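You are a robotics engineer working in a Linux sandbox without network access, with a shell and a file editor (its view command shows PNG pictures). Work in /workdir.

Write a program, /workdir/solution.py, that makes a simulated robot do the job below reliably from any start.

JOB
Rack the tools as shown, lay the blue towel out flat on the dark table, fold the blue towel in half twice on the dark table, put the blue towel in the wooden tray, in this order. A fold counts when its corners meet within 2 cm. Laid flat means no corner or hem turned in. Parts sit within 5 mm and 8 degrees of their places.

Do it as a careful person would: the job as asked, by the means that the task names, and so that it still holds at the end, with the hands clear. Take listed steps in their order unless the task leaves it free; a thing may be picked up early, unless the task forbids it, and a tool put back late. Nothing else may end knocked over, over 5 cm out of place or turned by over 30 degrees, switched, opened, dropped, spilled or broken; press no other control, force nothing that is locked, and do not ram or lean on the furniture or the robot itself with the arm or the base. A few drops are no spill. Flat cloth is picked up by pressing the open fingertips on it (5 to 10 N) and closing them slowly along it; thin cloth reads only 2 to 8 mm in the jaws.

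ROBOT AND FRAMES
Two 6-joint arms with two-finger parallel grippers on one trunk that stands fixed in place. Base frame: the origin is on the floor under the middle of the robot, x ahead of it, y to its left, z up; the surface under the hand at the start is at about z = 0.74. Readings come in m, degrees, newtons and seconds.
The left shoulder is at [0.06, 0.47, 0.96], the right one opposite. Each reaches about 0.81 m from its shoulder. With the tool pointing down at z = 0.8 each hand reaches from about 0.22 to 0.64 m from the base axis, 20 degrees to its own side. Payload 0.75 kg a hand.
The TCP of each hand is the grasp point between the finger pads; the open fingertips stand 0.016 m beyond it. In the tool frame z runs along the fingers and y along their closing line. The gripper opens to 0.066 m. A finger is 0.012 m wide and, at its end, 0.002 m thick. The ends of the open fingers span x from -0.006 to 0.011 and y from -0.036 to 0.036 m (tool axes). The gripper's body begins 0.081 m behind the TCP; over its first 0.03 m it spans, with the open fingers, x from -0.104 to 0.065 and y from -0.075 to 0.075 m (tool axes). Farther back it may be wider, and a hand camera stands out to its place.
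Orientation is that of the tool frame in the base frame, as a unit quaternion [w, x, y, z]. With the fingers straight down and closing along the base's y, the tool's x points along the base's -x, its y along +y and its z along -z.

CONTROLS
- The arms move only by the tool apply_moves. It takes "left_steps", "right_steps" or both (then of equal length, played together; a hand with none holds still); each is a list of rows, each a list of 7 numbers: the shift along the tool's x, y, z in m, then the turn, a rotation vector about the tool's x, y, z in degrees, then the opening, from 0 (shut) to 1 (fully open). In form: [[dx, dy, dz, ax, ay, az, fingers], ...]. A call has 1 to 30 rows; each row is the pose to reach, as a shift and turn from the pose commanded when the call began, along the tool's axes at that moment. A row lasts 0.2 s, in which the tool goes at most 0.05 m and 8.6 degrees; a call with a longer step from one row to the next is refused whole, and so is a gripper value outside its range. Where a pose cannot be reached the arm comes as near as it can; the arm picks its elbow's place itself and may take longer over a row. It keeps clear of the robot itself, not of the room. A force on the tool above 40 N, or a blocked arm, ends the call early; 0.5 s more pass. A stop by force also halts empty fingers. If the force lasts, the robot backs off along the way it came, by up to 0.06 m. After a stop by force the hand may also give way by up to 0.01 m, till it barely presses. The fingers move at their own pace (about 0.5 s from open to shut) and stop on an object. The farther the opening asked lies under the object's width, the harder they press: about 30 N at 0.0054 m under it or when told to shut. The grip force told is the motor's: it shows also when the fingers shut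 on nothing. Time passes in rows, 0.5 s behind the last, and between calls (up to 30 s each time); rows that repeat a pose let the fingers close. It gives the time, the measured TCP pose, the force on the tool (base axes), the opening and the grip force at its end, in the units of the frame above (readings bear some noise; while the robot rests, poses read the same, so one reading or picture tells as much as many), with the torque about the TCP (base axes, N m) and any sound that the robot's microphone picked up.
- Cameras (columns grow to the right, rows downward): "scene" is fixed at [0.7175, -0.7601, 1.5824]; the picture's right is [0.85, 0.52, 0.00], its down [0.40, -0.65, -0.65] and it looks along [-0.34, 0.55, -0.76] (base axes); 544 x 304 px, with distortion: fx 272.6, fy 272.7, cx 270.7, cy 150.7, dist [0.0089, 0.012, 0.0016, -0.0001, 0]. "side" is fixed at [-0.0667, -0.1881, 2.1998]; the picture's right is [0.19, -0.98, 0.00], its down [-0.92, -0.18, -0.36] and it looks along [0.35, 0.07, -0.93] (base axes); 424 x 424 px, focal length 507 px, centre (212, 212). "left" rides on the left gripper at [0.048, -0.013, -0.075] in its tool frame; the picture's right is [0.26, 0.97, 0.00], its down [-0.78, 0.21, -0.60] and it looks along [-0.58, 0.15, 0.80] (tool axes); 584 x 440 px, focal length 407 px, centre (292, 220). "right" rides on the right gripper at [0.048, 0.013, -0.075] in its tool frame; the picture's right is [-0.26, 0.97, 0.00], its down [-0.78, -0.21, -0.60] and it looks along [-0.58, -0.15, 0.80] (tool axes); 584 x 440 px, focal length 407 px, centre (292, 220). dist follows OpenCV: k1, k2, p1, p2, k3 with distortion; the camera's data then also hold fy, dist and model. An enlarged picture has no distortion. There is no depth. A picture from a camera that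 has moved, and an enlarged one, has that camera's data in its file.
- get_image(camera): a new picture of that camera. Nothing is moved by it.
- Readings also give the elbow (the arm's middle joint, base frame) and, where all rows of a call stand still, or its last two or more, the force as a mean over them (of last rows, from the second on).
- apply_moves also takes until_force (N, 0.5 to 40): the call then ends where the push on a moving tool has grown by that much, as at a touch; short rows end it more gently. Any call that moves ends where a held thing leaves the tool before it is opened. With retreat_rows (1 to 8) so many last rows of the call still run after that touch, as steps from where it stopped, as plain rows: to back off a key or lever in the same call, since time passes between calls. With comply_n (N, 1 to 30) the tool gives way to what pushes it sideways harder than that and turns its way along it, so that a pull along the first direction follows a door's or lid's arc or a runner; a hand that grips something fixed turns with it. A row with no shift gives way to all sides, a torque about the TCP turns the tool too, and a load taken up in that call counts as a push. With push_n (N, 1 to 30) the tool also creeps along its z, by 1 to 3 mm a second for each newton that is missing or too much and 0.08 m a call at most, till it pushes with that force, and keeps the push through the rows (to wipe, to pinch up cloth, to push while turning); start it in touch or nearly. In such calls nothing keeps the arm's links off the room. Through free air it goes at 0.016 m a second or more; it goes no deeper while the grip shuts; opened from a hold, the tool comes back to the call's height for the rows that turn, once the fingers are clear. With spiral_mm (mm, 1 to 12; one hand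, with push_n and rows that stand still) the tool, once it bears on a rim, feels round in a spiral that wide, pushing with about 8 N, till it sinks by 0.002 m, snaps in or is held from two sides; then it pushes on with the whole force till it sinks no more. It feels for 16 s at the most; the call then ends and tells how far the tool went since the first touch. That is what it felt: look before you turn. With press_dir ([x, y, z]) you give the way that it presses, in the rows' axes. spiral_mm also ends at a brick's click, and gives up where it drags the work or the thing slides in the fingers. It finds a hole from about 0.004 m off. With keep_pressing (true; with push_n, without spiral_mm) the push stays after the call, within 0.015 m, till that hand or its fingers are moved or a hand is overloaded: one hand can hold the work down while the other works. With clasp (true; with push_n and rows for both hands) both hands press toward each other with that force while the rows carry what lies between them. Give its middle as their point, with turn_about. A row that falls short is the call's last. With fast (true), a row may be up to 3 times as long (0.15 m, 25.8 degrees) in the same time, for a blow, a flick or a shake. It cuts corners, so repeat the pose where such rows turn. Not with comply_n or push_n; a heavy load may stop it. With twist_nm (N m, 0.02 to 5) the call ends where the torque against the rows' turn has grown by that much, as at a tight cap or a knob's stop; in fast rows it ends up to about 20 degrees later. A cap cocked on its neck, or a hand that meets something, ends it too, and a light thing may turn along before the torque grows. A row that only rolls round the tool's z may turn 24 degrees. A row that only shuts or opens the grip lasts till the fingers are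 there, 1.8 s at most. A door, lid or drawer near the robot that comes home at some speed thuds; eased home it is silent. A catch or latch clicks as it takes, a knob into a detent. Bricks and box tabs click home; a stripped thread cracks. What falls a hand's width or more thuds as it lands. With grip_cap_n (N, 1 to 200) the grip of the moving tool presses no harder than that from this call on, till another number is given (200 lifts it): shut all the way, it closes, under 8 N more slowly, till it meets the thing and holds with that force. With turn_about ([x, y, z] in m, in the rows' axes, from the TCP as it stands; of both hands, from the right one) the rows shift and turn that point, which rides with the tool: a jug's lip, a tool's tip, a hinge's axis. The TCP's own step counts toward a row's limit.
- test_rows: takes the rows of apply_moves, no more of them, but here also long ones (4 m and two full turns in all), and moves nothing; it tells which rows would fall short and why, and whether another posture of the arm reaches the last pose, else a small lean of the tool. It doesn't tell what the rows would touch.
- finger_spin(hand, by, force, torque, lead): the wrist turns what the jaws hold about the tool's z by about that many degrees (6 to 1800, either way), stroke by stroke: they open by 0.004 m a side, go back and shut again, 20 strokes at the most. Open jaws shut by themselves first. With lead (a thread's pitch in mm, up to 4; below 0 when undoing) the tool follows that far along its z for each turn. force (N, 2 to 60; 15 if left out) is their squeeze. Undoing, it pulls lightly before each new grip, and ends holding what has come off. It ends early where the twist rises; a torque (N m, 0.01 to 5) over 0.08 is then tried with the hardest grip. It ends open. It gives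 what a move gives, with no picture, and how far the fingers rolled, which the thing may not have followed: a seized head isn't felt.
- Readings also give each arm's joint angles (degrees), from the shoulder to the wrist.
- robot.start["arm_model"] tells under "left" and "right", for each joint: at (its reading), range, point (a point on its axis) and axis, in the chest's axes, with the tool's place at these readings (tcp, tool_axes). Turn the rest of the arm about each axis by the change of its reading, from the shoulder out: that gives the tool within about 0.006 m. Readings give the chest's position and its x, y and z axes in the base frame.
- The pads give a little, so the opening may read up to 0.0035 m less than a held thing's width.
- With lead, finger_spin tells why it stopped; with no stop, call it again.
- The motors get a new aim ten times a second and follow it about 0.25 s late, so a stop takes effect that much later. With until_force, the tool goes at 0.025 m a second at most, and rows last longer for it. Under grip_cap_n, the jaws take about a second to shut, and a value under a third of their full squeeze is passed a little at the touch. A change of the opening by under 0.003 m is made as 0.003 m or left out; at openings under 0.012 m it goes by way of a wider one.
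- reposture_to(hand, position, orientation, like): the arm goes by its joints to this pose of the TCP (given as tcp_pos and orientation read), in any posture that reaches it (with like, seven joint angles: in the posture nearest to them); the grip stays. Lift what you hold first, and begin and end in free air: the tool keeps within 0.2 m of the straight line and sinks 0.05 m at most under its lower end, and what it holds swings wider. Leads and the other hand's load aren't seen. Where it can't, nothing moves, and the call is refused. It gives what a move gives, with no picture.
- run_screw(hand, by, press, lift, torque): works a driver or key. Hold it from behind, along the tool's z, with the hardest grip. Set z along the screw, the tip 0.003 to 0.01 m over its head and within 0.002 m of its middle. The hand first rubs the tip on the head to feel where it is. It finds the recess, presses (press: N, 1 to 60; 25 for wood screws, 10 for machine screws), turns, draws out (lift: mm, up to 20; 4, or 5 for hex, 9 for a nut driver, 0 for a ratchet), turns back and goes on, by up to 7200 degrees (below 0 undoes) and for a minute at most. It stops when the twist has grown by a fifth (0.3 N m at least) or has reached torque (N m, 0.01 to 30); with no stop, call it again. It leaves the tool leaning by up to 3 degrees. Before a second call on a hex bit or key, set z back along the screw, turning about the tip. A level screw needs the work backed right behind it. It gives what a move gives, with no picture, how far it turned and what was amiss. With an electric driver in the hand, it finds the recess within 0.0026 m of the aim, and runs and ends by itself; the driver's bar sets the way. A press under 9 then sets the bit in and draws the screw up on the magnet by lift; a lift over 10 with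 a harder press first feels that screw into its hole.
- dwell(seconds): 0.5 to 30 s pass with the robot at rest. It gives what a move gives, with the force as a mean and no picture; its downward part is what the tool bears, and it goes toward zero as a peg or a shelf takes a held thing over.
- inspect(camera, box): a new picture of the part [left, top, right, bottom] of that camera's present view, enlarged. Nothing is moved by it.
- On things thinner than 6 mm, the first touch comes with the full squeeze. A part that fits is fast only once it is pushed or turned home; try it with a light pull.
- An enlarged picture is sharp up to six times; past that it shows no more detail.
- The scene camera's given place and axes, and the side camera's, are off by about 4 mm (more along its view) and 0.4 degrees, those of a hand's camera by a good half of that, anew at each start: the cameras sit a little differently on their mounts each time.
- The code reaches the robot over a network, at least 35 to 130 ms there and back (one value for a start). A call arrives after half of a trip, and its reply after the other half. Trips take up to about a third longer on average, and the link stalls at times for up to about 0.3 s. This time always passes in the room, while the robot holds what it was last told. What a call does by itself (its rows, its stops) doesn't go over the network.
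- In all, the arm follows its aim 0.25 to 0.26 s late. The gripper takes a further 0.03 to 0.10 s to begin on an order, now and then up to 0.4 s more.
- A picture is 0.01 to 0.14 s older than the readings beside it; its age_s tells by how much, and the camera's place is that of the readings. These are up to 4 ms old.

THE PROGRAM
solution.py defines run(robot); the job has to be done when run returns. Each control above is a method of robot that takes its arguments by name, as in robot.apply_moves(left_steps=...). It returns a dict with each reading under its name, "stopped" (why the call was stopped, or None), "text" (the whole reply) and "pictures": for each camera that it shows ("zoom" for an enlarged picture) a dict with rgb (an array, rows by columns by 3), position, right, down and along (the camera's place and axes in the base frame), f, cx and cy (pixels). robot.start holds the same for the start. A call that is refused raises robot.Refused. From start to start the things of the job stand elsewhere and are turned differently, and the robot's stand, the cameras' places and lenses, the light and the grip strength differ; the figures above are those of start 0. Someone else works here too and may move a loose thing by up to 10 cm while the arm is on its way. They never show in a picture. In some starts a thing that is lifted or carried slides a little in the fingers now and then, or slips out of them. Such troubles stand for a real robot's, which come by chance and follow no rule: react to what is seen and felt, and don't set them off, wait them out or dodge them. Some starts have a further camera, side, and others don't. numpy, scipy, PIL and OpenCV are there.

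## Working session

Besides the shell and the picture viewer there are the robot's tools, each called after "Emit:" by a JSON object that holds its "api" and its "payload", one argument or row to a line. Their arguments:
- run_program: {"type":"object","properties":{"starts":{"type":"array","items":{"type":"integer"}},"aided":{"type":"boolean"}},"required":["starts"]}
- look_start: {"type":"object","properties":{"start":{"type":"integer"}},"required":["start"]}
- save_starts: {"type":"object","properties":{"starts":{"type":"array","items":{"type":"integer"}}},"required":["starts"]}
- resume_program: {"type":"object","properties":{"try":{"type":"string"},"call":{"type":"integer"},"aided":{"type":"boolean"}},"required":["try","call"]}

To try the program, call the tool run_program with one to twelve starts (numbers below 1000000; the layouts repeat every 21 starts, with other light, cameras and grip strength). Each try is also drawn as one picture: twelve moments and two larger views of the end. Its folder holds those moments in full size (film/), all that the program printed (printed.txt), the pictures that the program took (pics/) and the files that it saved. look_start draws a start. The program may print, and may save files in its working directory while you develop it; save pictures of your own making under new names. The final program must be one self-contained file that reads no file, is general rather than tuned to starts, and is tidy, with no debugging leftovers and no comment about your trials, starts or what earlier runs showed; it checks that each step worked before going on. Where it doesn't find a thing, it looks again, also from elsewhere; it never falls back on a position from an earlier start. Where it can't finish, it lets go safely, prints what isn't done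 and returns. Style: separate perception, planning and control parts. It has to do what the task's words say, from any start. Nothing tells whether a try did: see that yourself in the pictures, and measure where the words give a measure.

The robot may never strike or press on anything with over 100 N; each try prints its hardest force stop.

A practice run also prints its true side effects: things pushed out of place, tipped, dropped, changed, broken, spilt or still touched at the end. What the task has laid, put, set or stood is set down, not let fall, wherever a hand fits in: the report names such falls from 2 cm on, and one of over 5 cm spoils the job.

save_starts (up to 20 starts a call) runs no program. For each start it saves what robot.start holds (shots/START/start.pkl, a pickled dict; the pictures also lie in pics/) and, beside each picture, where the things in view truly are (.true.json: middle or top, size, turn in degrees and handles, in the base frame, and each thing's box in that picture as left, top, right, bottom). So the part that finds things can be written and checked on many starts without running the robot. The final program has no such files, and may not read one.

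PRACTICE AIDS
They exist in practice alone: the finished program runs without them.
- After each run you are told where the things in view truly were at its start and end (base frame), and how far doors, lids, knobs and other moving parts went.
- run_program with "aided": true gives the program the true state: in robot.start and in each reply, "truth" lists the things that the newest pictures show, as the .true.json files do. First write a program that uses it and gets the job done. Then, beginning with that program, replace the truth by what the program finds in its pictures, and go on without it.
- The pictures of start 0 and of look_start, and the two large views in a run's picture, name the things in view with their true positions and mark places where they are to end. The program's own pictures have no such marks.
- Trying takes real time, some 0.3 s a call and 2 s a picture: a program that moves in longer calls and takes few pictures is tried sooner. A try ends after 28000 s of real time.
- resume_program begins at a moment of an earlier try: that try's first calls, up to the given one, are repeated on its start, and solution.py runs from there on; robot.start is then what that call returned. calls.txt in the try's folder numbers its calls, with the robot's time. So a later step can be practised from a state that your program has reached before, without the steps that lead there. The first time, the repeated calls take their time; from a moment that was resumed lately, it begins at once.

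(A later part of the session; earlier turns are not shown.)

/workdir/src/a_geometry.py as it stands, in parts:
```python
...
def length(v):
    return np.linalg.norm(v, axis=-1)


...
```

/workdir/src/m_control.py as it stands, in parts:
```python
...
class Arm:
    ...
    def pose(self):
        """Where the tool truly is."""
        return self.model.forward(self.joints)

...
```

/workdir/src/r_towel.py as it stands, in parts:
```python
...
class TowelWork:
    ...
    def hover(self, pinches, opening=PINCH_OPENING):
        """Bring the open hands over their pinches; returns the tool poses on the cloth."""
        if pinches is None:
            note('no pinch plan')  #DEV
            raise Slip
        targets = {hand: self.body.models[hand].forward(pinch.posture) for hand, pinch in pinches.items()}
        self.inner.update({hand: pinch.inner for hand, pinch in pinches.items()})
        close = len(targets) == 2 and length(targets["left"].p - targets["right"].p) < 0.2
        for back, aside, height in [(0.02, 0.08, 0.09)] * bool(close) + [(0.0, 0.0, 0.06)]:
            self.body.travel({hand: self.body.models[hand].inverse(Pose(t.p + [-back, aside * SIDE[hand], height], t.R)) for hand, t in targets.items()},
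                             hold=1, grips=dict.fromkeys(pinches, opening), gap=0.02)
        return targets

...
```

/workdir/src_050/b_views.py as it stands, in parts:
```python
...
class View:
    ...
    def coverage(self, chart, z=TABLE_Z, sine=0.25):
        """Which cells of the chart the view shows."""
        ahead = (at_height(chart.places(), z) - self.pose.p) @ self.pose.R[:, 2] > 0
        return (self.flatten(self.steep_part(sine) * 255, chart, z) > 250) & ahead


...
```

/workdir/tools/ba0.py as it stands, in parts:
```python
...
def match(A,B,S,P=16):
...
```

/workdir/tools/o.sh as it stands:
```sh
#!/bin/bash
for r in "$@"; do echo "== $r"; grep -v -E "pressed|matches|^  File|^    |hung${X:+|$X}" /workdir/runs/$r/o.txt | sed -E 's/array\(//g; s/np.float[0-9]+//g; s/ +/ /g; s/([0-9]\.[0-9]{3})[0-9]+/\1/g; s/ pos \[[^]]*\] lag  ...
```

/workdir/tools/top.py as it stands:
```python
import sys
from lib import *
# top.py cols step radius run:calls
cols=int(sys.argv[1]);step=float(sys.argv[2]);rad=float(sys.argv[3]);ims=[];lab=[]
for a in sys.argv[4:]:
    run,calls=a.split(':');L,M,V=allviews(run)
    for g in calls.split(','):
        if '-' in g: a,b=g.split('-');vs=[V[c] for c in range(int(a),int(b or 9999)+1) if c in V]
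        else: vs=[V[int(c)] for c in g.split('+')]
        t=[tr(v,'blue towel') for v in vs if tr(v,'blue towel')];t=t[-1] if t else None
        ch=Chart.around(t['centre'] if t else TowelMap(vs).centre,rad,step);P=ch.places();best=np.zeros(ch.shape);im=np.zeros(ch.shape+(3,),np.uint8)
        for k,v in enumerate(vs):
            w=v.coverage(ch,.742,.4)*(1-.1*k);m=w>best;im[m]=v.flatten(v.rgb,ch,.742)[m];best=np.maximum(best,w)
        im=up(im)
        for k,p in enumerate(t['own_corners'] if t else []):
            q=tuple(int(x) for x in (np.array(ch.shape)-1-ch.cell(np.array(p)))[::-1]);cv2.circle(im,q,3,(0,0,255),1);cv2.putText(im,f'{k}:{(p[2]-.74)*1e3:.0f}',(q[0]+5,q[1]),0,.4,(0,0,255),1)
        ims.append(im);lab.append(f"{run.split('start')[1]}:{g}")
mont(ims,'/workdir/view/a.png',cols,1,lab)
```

Emit:
{"api": "run_program", "payload": {
  "starts": [5,14,25,26,35,39,47,56,68,77,89,98],
  "aided": true
}}

```text
start 5: the program ran to its end; ended at 641 s after 387 calls; force stops 0; side effects: bar towel is still touched; picture: runs/051_start5/film.png
truly, at the start (base frame, m): tool stand middle [0.597, 0.318, 0.766], turned -91.0 degrees; small shaker middle [0.485, 0.576, 0.789], turned 4.0 degrees; copper jigger middle [0.478, 0.213, 0.776], turned 84.0 degrees; walnut muddler middle [0.361, 0.4, 0.816], turned -65.0 degrees; short bar spoon middle [0.304, 0.413, 0.757], turned -87.0 degrees; strainer top middle [0.469, 0.411, 0.764], turned 60.0 degrees; shaker cap middle [0.407, 0.491, 0.751], turned 174.0 degrees; blue towel middle [0.644, -0.284, 0.76], its own corners [[0.679, -0.314, 0.741], [0.74, -0.245, 0.741], [0.662, -0.233, 0.786], [0.547, -0.405, 0.742]], 23% lying open; dark table top [0.63, 0.0, 0.74], turned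 -90.0 degrees; wooden tray top [0.386, -0.382, 0.746], turned -87.0 degrees; spoon rest middle [0.304, 0.418, 0.748], turned -87.0 degrees
truly, at the end (base frame, m): tool stand middle [0.597, 0.318, 0.766], turned -91.0 degrees; small shaker middle [0.485, 0.576, 0.789], turned 4.0 degrees; copper jigger middle [0.478, 0.213, 0.776], turned 84.0 degrees; walnut muddler middle [0.361, 0.4, 0.816], turned -65.0 degrees; short bar spoon middle [0.304, 0.413, 0.757], turned -87.0 degrees; strainer top middle [0.469, 0.411, 0.764], turned 60.0 degrees; shaker cap middle [0.407, 0.491, 0.751], turned 174.0 degrees; blue towel middle [0.22, -0.082, 0.881], its own corners [[0.208, -0.032, 0.788], [0.207, -0.017, 0.796], [0.226, -0.022, 0.791], [0.221, -0.031, 0.788]], 7% lying open; dark table top [0.63, 0.0, 0.74], turned -90.0 degrees; wooden tray top [0.386, -0.382, 0.746], turned -87.0 degrees; wooden tray middle [0.386, -0.382, 0.755], turned -87.0 degrees
variant 4
wall 2022 cpu 13

start 14: the program ran to its end; ended at 644 s after 405 calls; force stops 0; side effects: none; picture: runs/051_start14/film.png
truly, at the start (base frame, m): tool stand middle [0.61, 0.401, 0.766], turned 94.0 degrees; small shaker middle [0.394, 0.551, 0.789], turned 128.0 degrees; copper jigger middle [0.36, 0.415, 0.776], turned -30.0 degrees; walnut muddler middle [0.629, 0.554, 0.816], turned -174.0 degrees; short bar spoon middle [0.285, 0.378, 0.757], turned -90.0 degrees; strainer top middle [0.457, 0.412, 0.764], turned -64.0 degrees; shaker cap middle [0.456, 0.268, 0.751], turned 134.0 degrees; blue towel middle [0.626, -0.235, 0.76], its own corners [[0.631, -0.317, 0.744], [0.729, -0.297, 0.741], [0.647, -0.231, 0.798], [0.505, -0.257, 0.741]], 23% lying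 open; dark table top [0.63, 0.1, 0.74], turned -90.0 degrees; wooden tray top [0.372, -0.237, 0.746], turned -88.0 degrees; wooden tray middle [0.372, -0.237, 0.755], turned -88.0 degrees; spoon rest middle [0.285, 0.382, 0.748], turned -90.0 degrees
truly, at the end (base frame, m): tool stand middle [0.61, 0.401, 0.766], turned 94.0 degrees; small shaker middle [0.394, 0.551, 0.789], turned 128.0 degrees; copper jigger middle [0.36, 0.415, 0.776], turned -30.0 degrees; walnut muddler middle [0.629, 0.554, 0.816], turned -174.0 degrees; short bar spoon middle [0.285, 0.378, 0.757], turned -90.0 degrees; strainer top middle [0.457, 0.412, 0.764], turned -64.0 degrees; shaker cap middle [0.504, 0.522, 0.751], turned 135.0 degrees; blue towel middle [0.359, 0.083, 0.742], its own corners [[0.294, 0.269, 0.747], [0.297, 0.268, 0.745], [0.303, -0.106, 0.741], [0.299, -0.105, 0.746]], 53% lying open; dark table top [0.63, 0.1, 0.74], turned -90.0 degrees; wooden tray top [0.372, -0.237, 0.746], turned -88.0 degrees; wooden tray middle [0.372, -0.237, 0.755], turned -88.0 degrees; spoon rest middle [0.285, 0.382, 0.748], turned -90.0 degrees
variant 9
wall 1722 cpu 14

start 25: the program ran to its end; ended at 640 s after 373 calls; force stops 1, the hardest at 40 N; side effects: bar towel is still touched; picture: runs/051_start25/film.png
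truly, at the start (base frame, m): tool stand middle [0.583, 0.441, 0.766], turned 70.0 degrees; small shaker middle [0.453, 0.499, 0.789], turned -90.0 degrees; copper jigger middle [0.37, 0.49, 0.776], turned -103.0 degrees; walnut muddler middle [0.312, 0.558, 0.816], turned -27.0 degrees; short bar spoon middle [0.292, 0.31, 0.757], turned -90.0 degrees; strainer top middle [0.447, 0.381, 0.764], turned 92.0 degrees; shaker cap middle [0.551, 0.163, 0.751], turned 43.0 degrees; blue towel middle [0.629, -0.228, 0.762], its own corners [[0.642, -0.298, 0.748], [0.732, -0.254, 0.741], [0.711, -0.175, 0.741], [0.541, -0.28, 0.741]], 20% lying open; dark table top [0.63, 0.05, 0.74], turned -90.0 degrees; wooden tray top [0.367, -0.27, 0.746], turned -90.0 degrees; spoon rest middle [0.292, 0.315, 0.748], turned -90.0 degrees; wooden tray middle [0.367, -0.27, 0.755], turned -90.0 degrees
truly, at the end (base frame, m): tool stand middle [0.583, 0.441, 0.766], turned 70.0 degrees; small shaker middle [0.453, 0.499, 0.789], turned -90.0 degrees; copper jigger middle [0.37, 0.49, 0.776], turned -103.0 degrees; walnut muddler middle [0.312, 0.558, 0.816], turned -27.0 degrees; short bar spoon middle [0.292, 0.312, 0.757], turned -85.0 degrees; strainer top middle [0.447, 0.381, 0.764], turned 92.0 degrees; shaker cap middle [0.558, 0.163, 0.751], turned 44.0 degrees; blue towel middle [0.462, 0.038, 0.746], its own corners [[0.358, -0.09, 0.741], [0.497, -0.135, 0.742], [0.364, 0.17, 0.741], [0.502, 0.199, 0.741]], 48% lying open; dark table top [0.63, 0.05, 0.74], turned -90.0 degrees; wooden tray top [0.367, -0.271, 0.746], turned -89.0 degrees; spoon rest middle [0.292, 0.315, 0.748], turned -90.0 degrees; wooden tray middle [0.367, -0.271, 0.755], turned -89.0 degrees
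variant 0
wall 1945 cpu 12

start 26: the program ran to its end; ended at 641 s after 385 calls; force stops 0; side effects: bar towel is still touched; picture: runs/051_start26/film.png
truly, at the start (base frame, m): tool stand middle [0.597, 0.318, 0.766], turned -91.0 degrees; small shaker middle [0.485, 0.576, 0.789], turned 4.0 degrees; copper jigger middle [0.478, 0.213, 0.776], turned 84.0 degrees; walnut muddler middle [0.361, 0.4, 0.816], turned -65.0 degrees; short bar spoon middle [0.304, 0.413, 0.757], turned -87.0 degrees; strainer top middle [0.469, 0.411, 0.764], turned 60.0 degrees; shaker cap middle [0.407, 0.491, 0.751], turned 174.0 degrees; blue towel middle [0.644, -0.284, 0.76], its own corners [[0.679, -0.314, 0.741], [0.74, -0.245, 0.741], [0.662, -0.233, 0.786], [0.547, -0.405, 0.742]], 23% lying open; dark table top [0.63, 0.0, 0.74], turned -90.0 degrees; wooden tray top [0.386, -0.382, 0.746], turned -87.0 degrees; wooden tray middle [0.386, -0.382, 0.755], turned -87.0 degrees; spoon rest middle [0.304, 0.418, 0.748], turned -87.0 degrees
truly, at the end (base frame, m): tool stand middle [0.597, 0.318, 0.766], turned -91.0 degrees; small shaker middle [0.485, 0.576, 0.789], turned 4.0 degrees; copper jigger middle [0.478, 0.214, 0.776], turned 84.0 degrees; walnut muddler middle [0.361, 0.4, 0.816], turned -65.0 degrees; short bar spoon middle [0.304, 0.413, 0.757], turned -87.0 degrees; strainer top middle [0.469, 0.411, 0.764], turned 60.0 degrees; shaker cap middle [0.407, 0.491, 0.751], turned 174.0 degrees; blue towel middle [0.337, -0.022, 0.741], its own corners [[0.247, 0.146, 0.701], [0.461, 0.159, 0.752], [0.463, -0.208, 0.741], [0.25, -0.188, 0.706]], 85% lying open; dark table top [0.63, 0.0, 0.74], turned -90.0 degrees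; wooden tray top [0.386, -0.382, 0.746], turned -87.0 degrees; wooden tray middle [0.386, -0.382, 0.755], turned -87.0 degrees; spoon rest middle [0.304, 0.418, 0.748], turned -87.0 degrees; leaflet middle [0.831, 0.361, 0.873], turned -87.0 degrees
variant 3
wall 1976 cpu 12

start 35: the program ran to its end; ended at 641 s after 394 calls; force stops 0; side effects: bar towel is still touched; picture: runs/051_start35/film.png
truly, at the start (base frame, m): tool stand middle [0.61, 0.401, 0.766], turned 94.0 degrees; small shaker middle [0.394, 0.551, 0.789], turned 128.0 degrees; copper jigger middle [0.361, 0.415, 0.776], turned -30.0 degrees; walnut muddler middle [0.629, 0.554, 0.816], turned -174.0 degrees; short bar spoon middle [0.285, 0.377, 0.757], turned -90.0 degrees; strainer top middle [0.457, 0.412, 0.764], turned -64.0 degrees; shaker cap middle [0.456, 0.268, 0.751], turned 134.0 degrees; blue towel middle [0.626, -0.236, 0.76], its own corners [[0.63, -0.317, 0.744], [0.729, -0.297, 0.741], [0.647, -0.232, 0.798], [0.505, -0.258, 0.741]], 23% lying open; dark table top [0.63, 0.1, 0.74], turned -90.0 degrees; wooden tray top [0.372, -0.237, 0.746], turned -88.0 degrees; wooden tray middle [0.372, -0.237, 0.755], turned -88.0 degrees; spoon rest middle [0.285, 0.382, 0.748], turned -90.0 degrees
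truly, at the end (base frame, m): tool stand middle [0.61, 0.401, 0.766], turned 94.0 degrees; small shaker middle [0.394, 0.551, 0.789], turned 128.0 degrees; copper jigger middle [0.361, 0.415, 0.776], turned -30.0 degrees; walnut muddler middle [0.629, 0.554, 0.816], turned -174.0 degrees; short bar spoon middle [0.285, 0.377, 0.757], turned -90.0 degrees; strainer top middle [0.457, 0.412, 0.764], turned -64.0 degrees; shaker cap middle [0.517, 0.523, 0.751], turned 135.0 degrees; blue towel middle [0.333, 0.083, 0.734], its own corners [[0.456, 0.278, 0.741], [0.243, 0.254, 0.674], [0.241, -0.103, 0.692], [0.451, -0.08, 0.741]], 82% lying open; dark table top [0.63, 0.1, 0.74], turned -90.0 degrees; wooden tray top [0.372, -0.238, 0.746], turned -88.0 degrees; spoon rest middle [0.285, 0.382, 0.748], turned -90.0 degrees; wooden tray middle [0.372, -0.238, 0.755], turned -88.0 degrees; leaflet middle [0.851, 0.315, 0.873], turned -100.0 degrees
variant 5
wall 1734 cpu 14

start 39: the program ran to its end; ended at 641 s after 410 calls; force stops 0; side effects: bar towel is still touched; picture: runs/051_start39/film.png
truly, at the start (base frame, m): tool stand middle [0.559, 0.438, 0.766], turned -72.0 degrees; small shaker middle [0.523, 0.185, 0.789], turned -18.0 degrees; copper jigger middle [0.375, 0.421, 0.776], turned 101.0 degrees; walnut muddler middle [0.41, 0.535, 0.816], turned 24.0 degrees; short bar spoon middle [0.318, 0.263, 0.757], turned -82.0 degrees; strainer top middle [0.417, 0.233, 0.764], turned 6.0 degrees; shaker cap middle [0.339, 0.529, 0.751], turned -34.0 degrees; blue towel middle [0.632, -0.368, 0.76], its own corners [[0.662, -0.415, 0.741], [0.733, -0.332, 0.741], [0.726, -0.373, 0.766], [0.528, -0.458, 0.741]], 25%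 lying open; dark table top [0.63, 0.0, 0.74], turned -90.0 degrees; wooden tray top [0.39, -0.36, 0.746], turned -90.0 degrees; spoon rest middle [0.317, 0.268, 0.748], turned -82.0 degrees; leaflet middle [0.796, 0.251, 0.873], turned -103.0 degrees
truly, at the end (base frame, m): tool stand middle [0.559, 0.438, 0.766], turned -72.0 degrees; small shaker middle [0.526, 0.204, 0.789], turned -19.0 degrees; copper jigger middle [0.375, 0.421, 0.776], turned 101.0 degrees; walnut muddler middle [0.41, 0.535, 0.816], turned 24.0 degrees; short bar spoon middle [0.318, 0.263, 0.757], turned -82.0 degrees; strainer top middle [0.417, 0.233, 0.764], turned 6.0 degrees; shaker cap middle [0.339, 0.529, 0.751], turned -34.0 degrees; blue towel middle [0.334, -0.05, 0.735], its own corners [[0.468, -0.234, 0.742], [0.246, -0.228, 0.69], [0.234, 0.127, 0.685], [0.43, 0.122, 0.741]], 83% lying open; dark table top [0.63, 0.0, 0.74], turned -90.0 degrees; wooden tray top [0.39, -0.36, 0.746], turned -90.0 degrees; spoon rest middle [0.317, 0.268, 0.748], turned -82.0 degrees; wooden tray middle [0.39, -0.36, 0.755], turned -90.0 degrees; leaflet middle [0.796, 0.251, 0.873], turned -103.0 degrees
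variant 1
wall 1866 cpu 14

start 47: the program ran to its end; ended at 640 s after 371 calls; force stops 0; side effects: bar towel is still touched; picture: runs/051_start47/film.png
truly, at the start (base frame, m): tool stand middle [0.597, 0.318, 0.766], turned -91.0 degrees; small shaker middle [0.485, 0.576, 0.789], turned 4.0 degrees; copper jigger middle [0.478, 0.213, 0.776], turned 84.0 degrees; walnut muddler middle [0.361, 0.4, 0.816], turned -65.0 degrees; short bar spoon middle [0.304, 0.413, 0.757], turned -87.0 degrees; strainer top middle [0.469, 0.411, 0.764], turned 60.0 degrees; shaker cap middle [0.407, 0.491, 0.751], turned 174.0 degrees; blue towel middle [0.644, -0.284, 0.76], its own corners [[0.679, -0.314, 0.741], [0.74, -0.245, 0.741], [0.662, -0.233, 0.786], [0.547, -0.405, 0.742]], 23% lying open; dark table top [0.63, 0.0, 0.74], turned -90.0 degrees; wooden tray top [0.386, -0.382, 0.746], turned -87.0 degrees; wooden tray middle [0.386, -0.382, 0.755], turned -87.0 degrees; spoon rest middle [0.304, 0.418, 0.748], turned -87.0 degrees
truly, at the end (base frame, m): tool stand middle [0.597, 0.318, 0.766], turned -91.0 degrees; small shaker middle [0.485, 0.576, 0.789], turned 4.0 degrees; copper jigger middle [0.478, 0.213, 0.776], turned 84.0 degrees; walnut muddler middle [0.361, 0.4, 0.816], turned -65.0 degrees; short bar spoon middle [0.304, 0.413, 0.757], turned -87.0 degrees; strainer top middle [0.469, 0.411, 0.764], turned 60.0 degrees; shaker cap middle [0.407, 0.491, 0.751], turned 174.0 degrees; blue towel middle [0.633, -0.225, 0.889], its own corners [[0.619, -0.223, 0.752], [0.67, -0.231, 0.741], [0.578, -0.263, 0.927], [0.592, -0.284, 0.961]], 14% lying open; dark table top [0.63, 0.0, 0.74], turned -90.0 degrees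; wooden tray top [0.386, -0.382, 0.746], turned -87.0 degrees; wooden tray middle [0.386, -0.382, 0.755], turned -87.0 degrees
variant 2
wall 1912 cpu 12

start 56: the program ran to its end; ended at 641 s after 388 calls; force stops 1, the hardest at 40 N; side effects: bar towel is still touched; picture: runs/051_start56/film.png
truly, at the start (base frame, m): tool stand middle [0.61, 0.401, 0.766], turned 94.0 degrees; small shaker middle [0.394, 0.551, 0.789], turned 128.0 degrees; copper jigger middle [0.361, 0.415, 0.776], turned -30.0 degrees; walnut muddler middle [0.629, 0.554, 0.816], turned -174.0 degrees; short bar spoon middle [0.285, 0.377, 0.757], turned -90.0 degrees; strainer top middle [0.457, 0.412, 0.764], turned -64.0 degrees; shaker cap middle [0.456, 0.268, 0.751], turned 134.0 degrees; blue towel middle [0.626, -0.236, 0.76], its own corners [[0.63, -0.317, 0.744], [0.729, -0.297, 0.741], [0.647, -0.232, 0.798], [0.505, -0.258, 0.741]], 23% lying open; dark table top [0.63, 0.1, 0.74], turned -90.0 degrees; wooden tray top [0.372, -0.237, 0.746], turned -88.0 degrees; spoon rest middle [0.285, 0.382, 0.748], turned -90.0 degrees; wooden tray middle [0.372, -0.237, 0.755], turned -88.0 degrees
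truly, at the end (base frame, m): tool stand middle [0.61, 0.401, 0.766], turned 94.0 degrees; small shaker middle [0.394, 0.551, 0.789], turned 128.0 degrees; copper jigger middle [0.361, 0.415, 0.776], turned -30.0 degrees; walnut muddler middle [0.629, 0.554, 0.816], turned -174.0 degrees; short bar spoon middle [0.285, 0.377, 0.757], turned -90.0 degrees; strainer top middle [0.457, 0.412, 0.764], turned -64.0 degrees; shaker cap middle [0.507, 0.524, 0.751], turned 135.0 degrees; blue towel middle [0.331, 0.074, 0.738], its own corners [[0.456, 0.247, 0.741], [0.231, 0.219, 0.683], [0.232, -0.059, 0.691], [0.384, 0.085, 0.755]], 64% lying open; dark table top [0.63, 0.1, 0.74], turned -90.0 degrees; wooden tray top [0.372, -0.237, 0.746], turned -88.0 degrees; spoon rest middle [0.285, 0.382, 0.748], turned -90.0 degrees; wooden tray middle [0.372, -0.237, 0.755], turned -88.0 degrees; leaflet middle [0.851, 0.315, 0.873], turned -100.0 degrees
variant 10
wall 1808 cpu 13

start 68: the program ran to its end; ended at 641 s after 370 calls; force stops 0; side effects: bar towel is still touched; picture: runs/051_start68/film.png
truly, at the start (base frame, m): tool stand middle [0.597, 0.318, 0.766], turned -91.0 degrees; small shaker middle [0.485, 0.576, 0.789], turned 4.0 degrees; copper jigger middle [0.478, 0.213, 0.776], turned 84.0 degrees; walnut muddler middle [0.361, 0.4, 0.816], turned -65.0 degrees; short bar spoon middle [0.304, 0.413, 0.757], turned -87.0 degrees; strainer top middle [0.469, 0.411, 0.764], turned 60.0 degrees; shaker cap middle [0.407, 0.491, 0.751], turned 174.0 degrees; blue towel middle [0.644, -0.284, 0.76], its own corners [[0.679, -0.314, 0.741], [0.74, -0.245, 0.741], [0.662, -0.233, 0.786], [0.547, -0.405, 0.742]], 23%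 lying open; dark table top [0.63, 0.0, 0.74], turned -90.0 degrees; wooden tray top [0.386, -0.382, 0.746], turned -87.0 degrees; wooden tray middle [0.386, -0.382, 0.755], turned -87.0 degrees
truly, at the end (base frame, m): tool stand middle [0.597, 0.318, 0.766], turned -91.0 degrees; small shaker middle [0.485, 0.576, 0.789], turned 4.0 degrees; copper jigger middle [0.478, 0.213, 0.776], turned 84.0 degrees; walnut muddler middle [0.361, 0.4, 0.816], turned -65.0 degrees; short bar spoon middle [0.304, 0.413, 0.757], turned -87.0 degrees; strainer top middle [0.469, 0.411, 0.764], turned 60.0 degrees; shaker cap middle [0.407, 0.491, 0.751], turned 174.0 degrees; blue towel middle [0.354, -0.032, 0.744], its own corners [[0.287, 0.158, 0.749], [0.288, 0.15, 0.741], [0.312, -0.227, 0.741], [0.3, -0.213, 0.752]], 49% lying open; dark table top [0.63, 0.0, 0.74], turned -90.0 degrees; wooden tray top [0.386, -0.382, 0.746], turned -87.0 degrees; wooden tray middle [0.386, -0.382, 0.755], turned -87.0 degrees; spoon rest middle [0.304, 0.418, 0.748], turned -87.0 degrees
variant 7
wall 1942 cpu 12

start 77: the program ran to its end; ended at 641 s after 392 calls; force stops 0; side effects: bar towel is still touched; picture: runs/051_start77/film.png
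truly, at the start (base frame, m): tool stand middle [0.61, 0.401, 0.766], turned 94.0 degrees; small shaker middle [0.394, 0.551, 0.789], turned 128.0 degrees; copper jigger middle [0.361, 0.415, 0.776], turned -30.0 degrees; walnut muddler middle [0.629, 0.554, 0.816], turned -174.0 degrees; short bar spoon middle [0.285, 0.377, 0.757], turned -90.0 degrees; strainer top middle [0.457, 0.412, 0.764], turned -64.0 degrees; shaker cap middle [0.456, 0.268, 0.751], turned 134.0 degrees; blue towel middle [0.626, -0.236, 0.76], its own corners [[0.63, -0.317, 0.744], [0.729, -0.297, 0.741], [0.647, -0.232, 0.798], [0.505, -0.258, 0.741]], 23% lying open; dark table top [0.63, 0.1, 0.74], turned -90.0 degrees; wooden tray top [0.372, -0.237, 0.746], turned -88.0 degrees; wooden tray middle [0.372, -0.237, 0.755], turned -88.0 degrees; spoon rest middle [0.285, 0.382, 0.748], turned -90.0 degrees
truly, at the end (base frame, m): tool stand middle [0.61, 0.401, 0.766], turned 94.0 degrees; small shaker middle [0.394, 0.551, 0.789], turned 128.0 degrees; copper jigger middle [0.361, 0.415, 0.776], turned -30.0 degrees; walnut muddler middle [0.629, 0.554, 0.816], turned -174.0 degrees; short bar spoon middle [0.285, 0.377, 0.757], turned -90.0 degrees; strainer top middle [0.457, 0.412, 0.764], turned -64.0 degrees; shaker cap middle [0.503, 0.523, 0.751], turned 136.0 degrees; blue towel middle [0.433, 0.097, 0.744], its own corners [[0.552, -0.09, 0.741], [0.381, -0.081, 0.754], [0.369, 0.284, 0.758], [0.526, 0.264, 0.741]], 74% lying open; dark table top [0.63, 0.1, 0.74], turned -90.0 degrees; wooden tray top [0.372, -0.237, 0.746], turned -88.0 degrees; spoon rest middle [0.285, 0.382, 0.748], turned -90.0 degrees; wooden tray middle [0.372, -0.237, 0.755], turned -88.0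 degrees
variant 8
wall 1786 cpu 14

start 89: the program ran to its end; ended at 640 s after 390 calls; force stops 0; side effects: none; picture: runs/051_start89/film.png
truly, at the start (base frame, m): tool stand middle [0.597, 0.318, 0.766], turned -91.0 degrees; small shaker middle [0.485, 0.576, 0.789], turned 4.0 degrees; copper jigger middle [0.478, 0.213, 0.776], turned 84.0 degrees; walnut muddler middle [0.361, 0.4, 0.816], turned -65.0 degrees; short bar spoon middle [0.304, 0.413, 0.757], turned -87.0 degrees; strainer top middle [0.469, 0.411, 0.764], turned 60.0 degrees; shaker cap middle [0.407, 0.491, 0.751], turned 174.0 degrees; blue towel middle [0.644, -0.284, 0.76], its own corners [[0.679, -0.314, 0.741], [0.74, -0.245, 0.741], [0.662, -0.233, 0.786], [0.547, -0.405, 0.742]], 23% lying open; dark table top [0.63, 0.0, 0.74], turned -90.0 degrees; wooden tray top [0.386, -0.382, 0.746], turned -87.0 degrees; spoon rest middle [0.304, 0.418, 0.748], turned -87.0 degrees; wooden tray middle [0.386, -0.382, 0.755], turned -87.0 degrees
truly, at the end (base frame, m): tool stand middle [0.597, 0.318, 0.766], turned -91.0 degrees; small shaker middle [0.485, 0.576, 0.789], turned 4.0 degrees; copper jigger middle [0.478, 0.213, 0.776], turned 84.0 degrees; walnut muddler middle [0.361, 0.4, 0.816], turned -65.0 degrees; short bar spoon middle [0.304, 0.413, 0.757], turned -87.0 degrees; strainer top middle [0.469, 0.411, 0.764], turned 60.0 degrees; shaker cap middle [0.407, 0.491, 0.751], turned 174.0 degrees; blue towel middle [0.46, -0.037, 0.745], its own corners [[0.349, 0.08, 0.741], [0.499, 0.178, 0.741], [0.322, -0.149, 0.744], [0.519, -0.229, 0.746]], 54% lying open; dark table top [0.63, 0.0, 0.74], turned -90.0 degrees; wooden tray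 top [0.386, -0.382, 0.746], turned -87.0 degrees; wooden tray middle [0.386, -0.382, 0.755], turned -87.0 degrees
variant 6
wall 1886 cpu 12

start 98: the program ran to its end; ended at 643 s after 384 calls; force stops 0; side effects: none; picture: runs/051_start98/film.png
truly, at the start (base frame, m): tool stand middle [0.61, 0.401, 0.766], turned 94.0 degrees; small shaker middle [0.394, 0.551, 0.789], turned 128.0 degrees; copper jigger middle [0.361, 0.415, 0.776], turned -30.0 degrees; walnut muddler middle [0.629, 0.554, 0.816], turned -174.0 degrees; short bar spoon middle [0.285, 0.377, 0.757], turned -90.0 degrees; strainer top middle [0.457, 0.412, 0.764], turned -64.0 degrees; shaker cap middle [0.456, 0.268, 0.751], turned 134.0 degrees; blue towel middle [0.626, -0.236, 0.76], its own corners [[0.63, -0.317, 0.744], [0.729, -0.297, 0.741], [0.647, -0.232, 0.798], [0.505, -0.258, 0.741]], 23% lying open; dark table top [0.63, 0.1, 0.74], turned -90.0 degrees; wooden tray top [0.372, -0.237, 0.746], turned -88.0 degrees; wooden tray middle [0.372, -0.237, 0.755], turned -88.0 degrees; spoon rest middle [0.285, 0.382, 0.748], turned -90.0 degrees
truly, at the end (base frame, m): tool stand middle [0.61, 0.401, 0.766], turned 94.0 degrees; small shaker middle [0.394, 0.551, 0.789], turned 128.0 degrees; copper jigger middle [0.361, 0.415, 0.776], turned -30.0 degrees; walnut muddler middle [0.629, 0.554, 0.816], turned -174.0 degrees; short bar spoon middle [0.285, 0.377, 0.757], turned -90.0 degrees; strainer top middle [0.457, 0.412, 0.764], turned -64.0 degrees; shaker cap middle [0.505, 0.522, 0.751], turned 135.0 degrees; blue towel middle [0.471, 0.079, 0.744], its own corners [[0.512, 0.296, 0.741], [0.353, 0.141, 0.744], [0.511, -0.092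, 0.741], [0.333, -0.009, 0.759]], 56% lying open; dark table top [0.63, 0.1, 0.74], turned -90.0 degrees; wooden tray top [0.372, -0.238, 0.746], turned -88.0 degrees; wooden tray middle [0.372, -0.238, 0.755], turned -88.0 degrees; spoon rest middle [0.285, 0.382, 0.748], turned -90.0 degrees; leaflet middle [0.851, 0.315, 0.873], turned -100.0 degrees
variant 11
wall 1744 cpu 14
```

```bash
cd /workdir; cp -r src src_051; cat > tools/story.py <<'EOF'
import sys,re,glob
# story.py run [starts]: one line a start
for d in sorted(glob.glob('/workdir/runs/%s_start*'%sys.argv[1]),key=lambda d:int(d.split('start')[1])):
    s=d.split('start')[1]
    if sys.argv[2:] and s not in sys.argv[2:]: continue
    out=[];last=''
    for l in open(d+'/o.txt'):
        m=re.match(r'\[(\d+) (\d+)s\] (.*)',l)
        if not m: continue
        n,t,x=m.groups()
        if x.startswith('MAP'): f=x.split();last='%s:%.0f'%(n,float(f[3])*100)+('/%s'%f[7] if float(f[3])>.88 else '');out.append(last)
        elif x.startswith('STAGE'):
            f=re.sub(r'[\[\]]',' ',x).split()
            if f[1]!='0': out.append('<%s>%s %.0fx%.0f %s>'%(f[1],f[2],float(f[3])*1e3,float(f[4])*1e3,'%s,%s'%(f[6],f[8]) if f[1]=='2' else 'max'+f[-1]))
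        elif x.startswith('tip'): out.append('t')
        elif x.startswith('hung 0'): out.append('H')
        elif x.startswith(('FLAT','DONE')): out.append(x.split()[0]+'@'+t)
        elif x.startswith(('LOST','TROUBLE','REFUSED','no pinch','no hold','Traceback','SLIP','FAIL')): out.append(x[:14].upper().replace(' ','_'))
        elif x.startswith('== RACK'): out.append(x.split()[2][:3])
    print(s,' '.join(out))
EOF
python tools/story.py 051
```

```text
5 4:23 t 59:59 H 110:89/2.41 H 160:89/2.39 H 211:89/2.39 t t 276:58 H 326:98/0.49 FLAT@549 356:50 <2>2 379x146 10,8>
14 12:22 t 59:45 H 109:94/2.22 125:96/1.91 H 174:97/1.61 H 225:97/1.72 H 276:97/1.73 H 325:97/1.71 H 376:98/0.58 FLAT@599
25 4:19 t t 69:55 104:52 H 153:97/1.13 169:98/1.35 H 218:97/1.01 FLAT@358 248:47 <2>0 363x146 45,4> H 280:14 t t t 363:54
26 4:23 t 49:55 t 108:67 H 157:98/0.67 FLAT@261 187:50 <2>2 381x152 8,6> 236:25 <3>0 199x142 max25> t 288:30 t t 352:53 H
35 12:22 t t t 95:55 H 144:88/2.60 160:89/2.48 H 211:98/1.26 H 262:98/1.33 H 313:98/1.33 H 364:98/1.33 H
39 4:24 t 50:57 83:57 H 129:40 NO_PINCH_PLAN 138:40 t 183:54 H 233:98/1.61 H 282:98/1.47 H 331:98/1.63 H 380:98/1.60 H
47 4:23 t 50:58 85:56 H 135:96/2.61 H 184:99/0.48 FLAT@301 214:50 <2>2 380x148 6,4> 255:26 <3>0 202x148 max35> t 302:22 t t t LOST
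56 12:22 t 58:57 94:55 H 145:95/1.04 H 197:98/0.56 FLAT@320 224:50 <2>2 378x145 5,9> 282:33 <3>0 248x194 max130> NO_PINCH_PLAN 288:31 t t 353:49 H
68 4:23 t 50:34 H 86:19 t t 154:47 t t t 237:61 H 286:87 302:89/3.11 H 351:99/0.70 FLAT@615
77 12:22 t t t 97:55 H 146:98/0.56 FLAT@254 176:50 <2>2 378x147 5,16> 219:25 <3>3 196x141 max15> 240:24 <4>0 194x142 max25> t 288:56 H 337:96/1.32 H 386:82
89 4:23 t 60:58 H 110:90/2.25 H 161:90/2.13 H 210:99/0.40 FLAT@341 240:50 <2>2 380x151 5,5> 290:26 <3>3 196x144 max12> 323:22 <4>4 171x144 max28> DONE@515 329:22 t t
98 12:22 t 61:60 H 111:98/0.85 FLAT@188 142:50 <2>2 378x153 7,12> 200:30 <3>0 240x188 max150> t t t 285:52 H 332:53 NO_PINCH_PLAN 340:52 t 383:55
```

```bash
cd /workdir/tools; rm -f ../view/a.png; python top.py 4 .0014 .235 051_start5:108-110,158-160,209-211 051_start14:107-109,123-125,172-174,223-225,323-325 051_start35:158-160,209-211,260-262,362-364 051_start39:231-233,280-282,378-380 051_start89:108-110 2>&1 | tail -3
```

```text
(no output)
```

View /workdir/view/a.png

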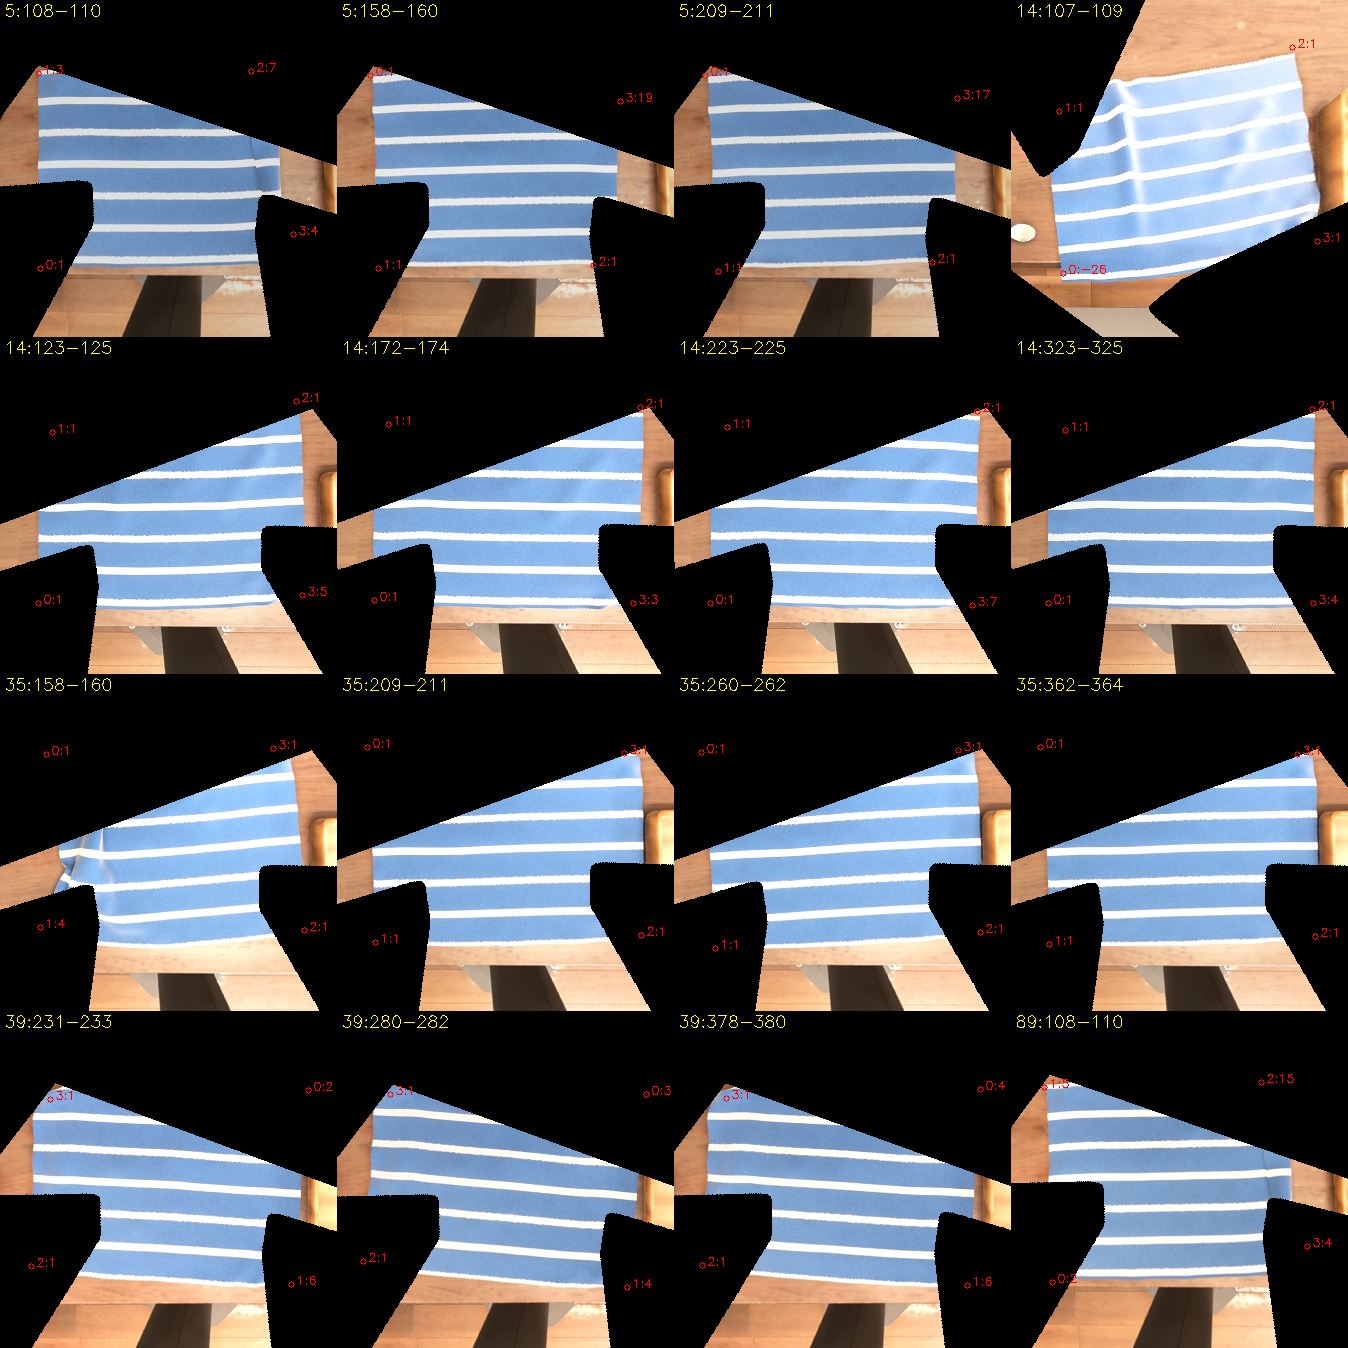

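```bash
cd /workdir/tools; python - <<'EOF'
s=open('top.py').read()
s=s.replace("        if '-' in g:","""        if g[0]=='m':
            k=int([l for l in open('/workdir/runs/%s/o.txt'%run) if l.startswith('[%s '%g[1:]) and 'MAP' in l][0].split()[3]);vs=[V[c] for c in sorted(V) if c<=int(g[1:])][-k:]
        elif '-' in g:""")
s=s.replace("w=v.coverage(ch,.742,.4)*(1-.1*k)","w=v.coverage(ch,.742,.4)/(.1+length(P-v.pose.p[:2]))")
open('top.py','w').write(s)
EOF
rm -f ../view/a.png; python top.py 4 .0014 .235 051_start5:m110,m160,m211 051_start14:m125,m174,m225,m325 051_start35:m160,m211,m364 051_start39:m233,m380 051_start89:m110,m161 051_start68:m302 051_start25:m169 2>&1 | tail -3; grep -h MAP ../runs/051_start*/o.txt | awk '{print $4}' | sort | uniq -c
```

```text
     26 2
     64 3
     14 4
```

View /workdir/view/a.png

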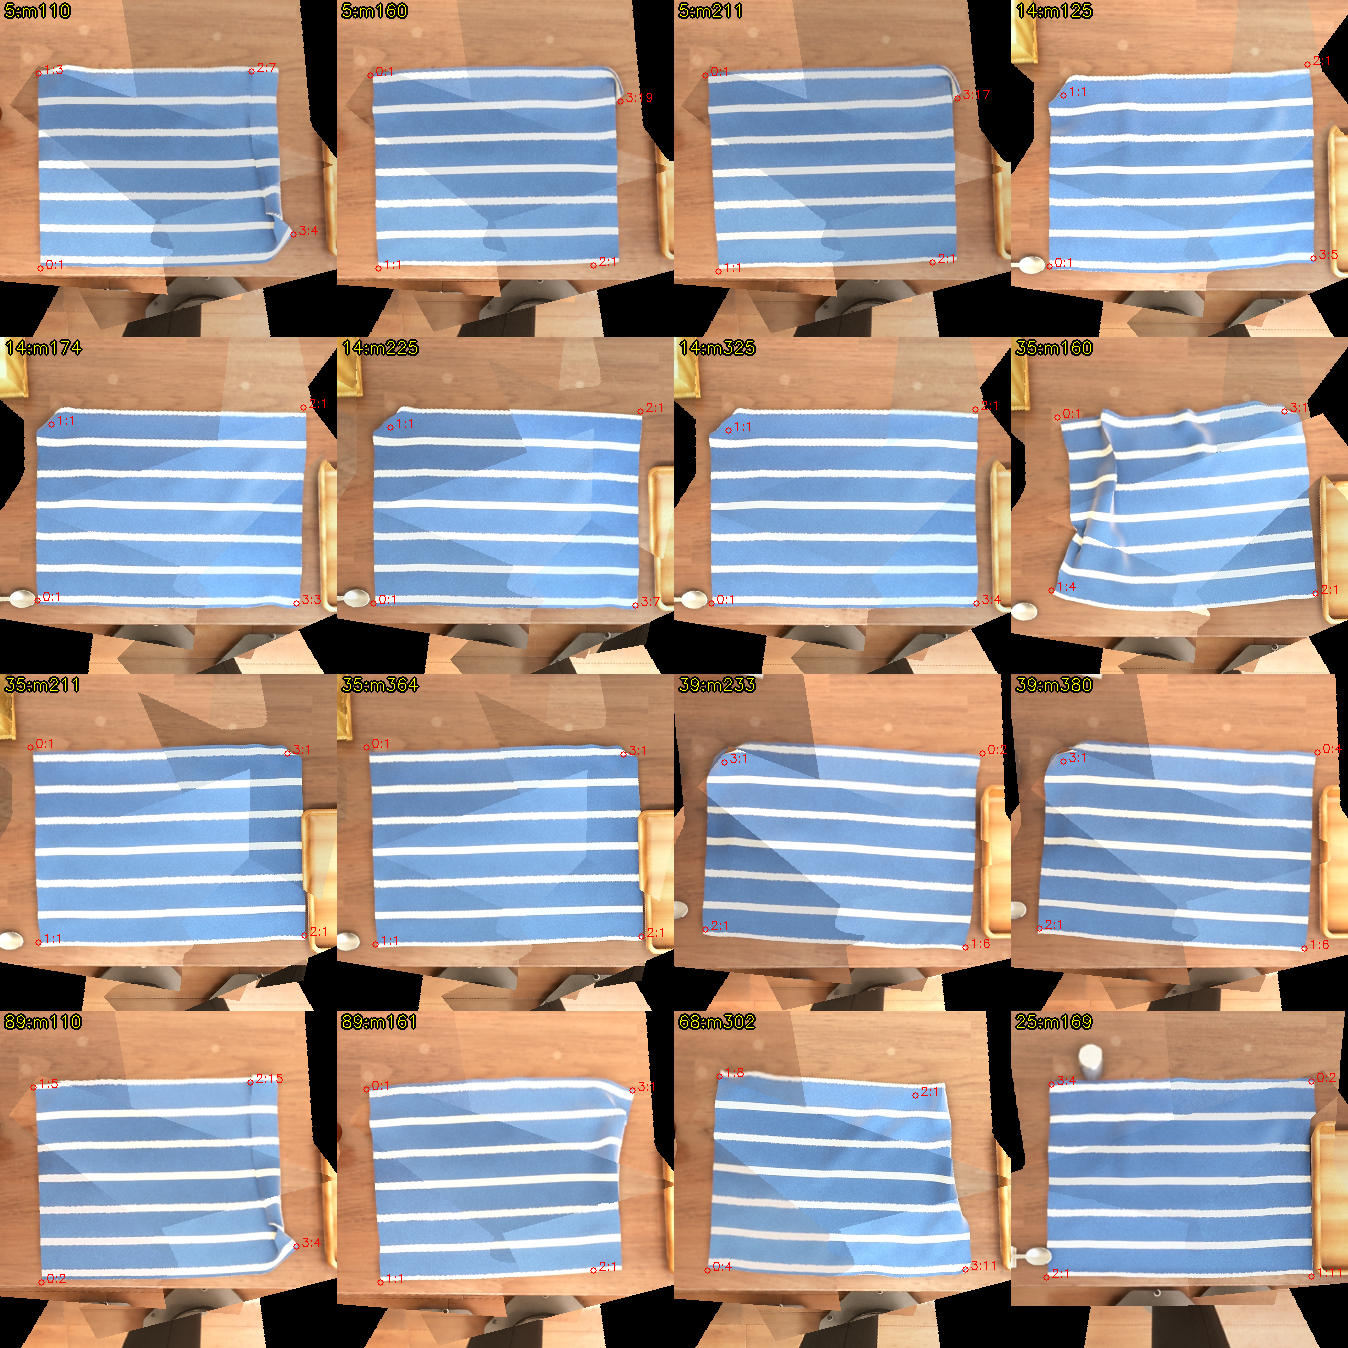

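```bash
cd /workdir; for a in "14 174 226" "39 233 283" "35 211 263"; do set -- $a; echo == $1; awk -v a=$2 -v b=$3 '{n=substr($1,2)+0} n>=a&&n<=b' runs/051_start$1/o.txt | grep -v "pressed\|hems" | sed -E 's/array\(//g; s/np.float[0-9]+//g; s/ +/ /g; s/([0-9]\.[0-9]{3})[0-9]+/\1/g' | cut -c1-190; done
```

```text
== 14
[174 283s] MAP 3 share 0.971 misfit 0.024 un 1.61 [0.378 0.279] [(0.3), (0.4), (0.4), (2.7), (2.2)] [278 282 741] [525 263 741] [548 -91 741] [274 -81 743] open 1.0
[180 295s] pinched left 2.3/26 right 2.9/25
[186 303s] hung 0.580 [571 270 972] [576 259 786] [558 -99 770] [575 -81 963] open 0.13
[192 311s] edge [239 270 746] [449 242 741] [ 454 -108 741] [242 -91 743] open 0.82 [[244., 244., 765.]), [245., -80., 762.])]
[197 318s] far left [0.449 0.237] [251 243 672] [436 239 741] [ 454 -108 741] [242 -91 743] open 0.81
[207 331s] far right [ 0.447 -0.108 ] [244 248 676] [435 240 741] [ 454 -108 741] [ 250 -100 672] open 0.8
[213 343s] ! {'right hand out of reach, approached as far as the arm can': 'row 12 (row 12: joint 2 at its end (1 is at the shoulder); short by 0.001 m and 0.0 degrees)'}
[214 343s] pulled {'left': ((0.098), (0.024)), 'right': ((0.100), (0.016))} [275 279 741] [517 252 741] [546 -88 741] [271 -88 747] open 0.98
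[225 363s] MAP 4 share 0.969 misfit 0.026 un 1.72 [0.377 0.281] [(0.3), (0.4), (0.3), (2.6), (2.4)] [274 279 741] [519 255 741] [542 -95 741] [271 -88 747] open 0.99
== 39
[233 375s] MAP 3 share 0.978 misfit 0.024 un 1.61 [0.380 0.280] [(0.3), (0.5), (0.6), (2.3)] [ 545 -235 742] [ 274 -212 746] [299 153 741] [532 126 741] open 0.99
[239 387s] pinched left 2.6/28 right 2.6/15
[245 394s] hung 0.600 [ 625 -242 769] [ 589 -218 974] [600 126 980] [585 125 794] open 0.15
[251 402s] edge [ 470 -234 741] [ 232 -220 750] [246 134 759] [432 118 741] open 0.87 [[242., 117., 762.]), [ 244., -205., 762.])]
[256 409s] far left [0.428 0.132] [ 470 -234 741] [ 232 -220 750] [249 112 674] [420 118 741] open 0.84
[266 423s] far right [ 0.465 -0.231 ] [ 470 -234 741] [ 248 -233 692] [237 120 679] [422 117 741] open 0.82
[273 434s] pulled {'left': ((0.119), (0.008)), 'right': ((0.082), (0.000))} [ 544 -233 747] [ 269 -211 745] [305 158 741] [538 119 741] open 1.0
[282 449s] MAP 3 share 0.981 misfit 0.022 un 1.47 [0.378 0.280] [(0.3), (0.4), (0.4), (1.8)] [ 539 -238 743] [ 269 -211 744] [305 158 741] [538 121 741] open 0.99
== 35
[211 365s] MAP 4 share 0.977 misfit 0.019 un 1.26 [0.378 0.281] [(0.3), (0.4), (0.4), (1.4), (2.0)] [551 274 741] [278 263 741] [ 288 -110 741] [543 -86 741] open 1.0
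[217 377s] pinched left 2.5/20 right 2.5/20
[223 384s] hung 0.580 [595 274 766] [570 267 975] [591 -87 962] [583 -85 781] open 0.15
[229 392s] edge [470 277 741] [239 269 748] [257 -98 741] [454 -82 741] open 0.86 [[244., 245., 764.]), [246., -79., 761.])]
[234 399s] far left [0.461 0.273] [466 277 741] [245 260 685] [257 -97 741] [454 -82 741] open 0.85
[244 412s] far right [ 0.449 -0.100] [466 277 741] [238 263 688] [ 244 -100 691] [454 -82 741] open 0.84
[251 424s] pulled {'left': ((0.086), (0.002)), 'right': ((0.098), (-0.005))} [548 274 741] [270 259 741] [ 293 -113 741] [549 -79 741] open 1.0
[262 442s] MAP 4 share 0.978 misfit 0.020 un 1.33 [0.378 0.282] [(0.3), (0.3), (0.4), (1.5), (2.1)] [545 278 741] [270 258 741] [ 293 -113 741] [547 -82 741] open 1.0
```

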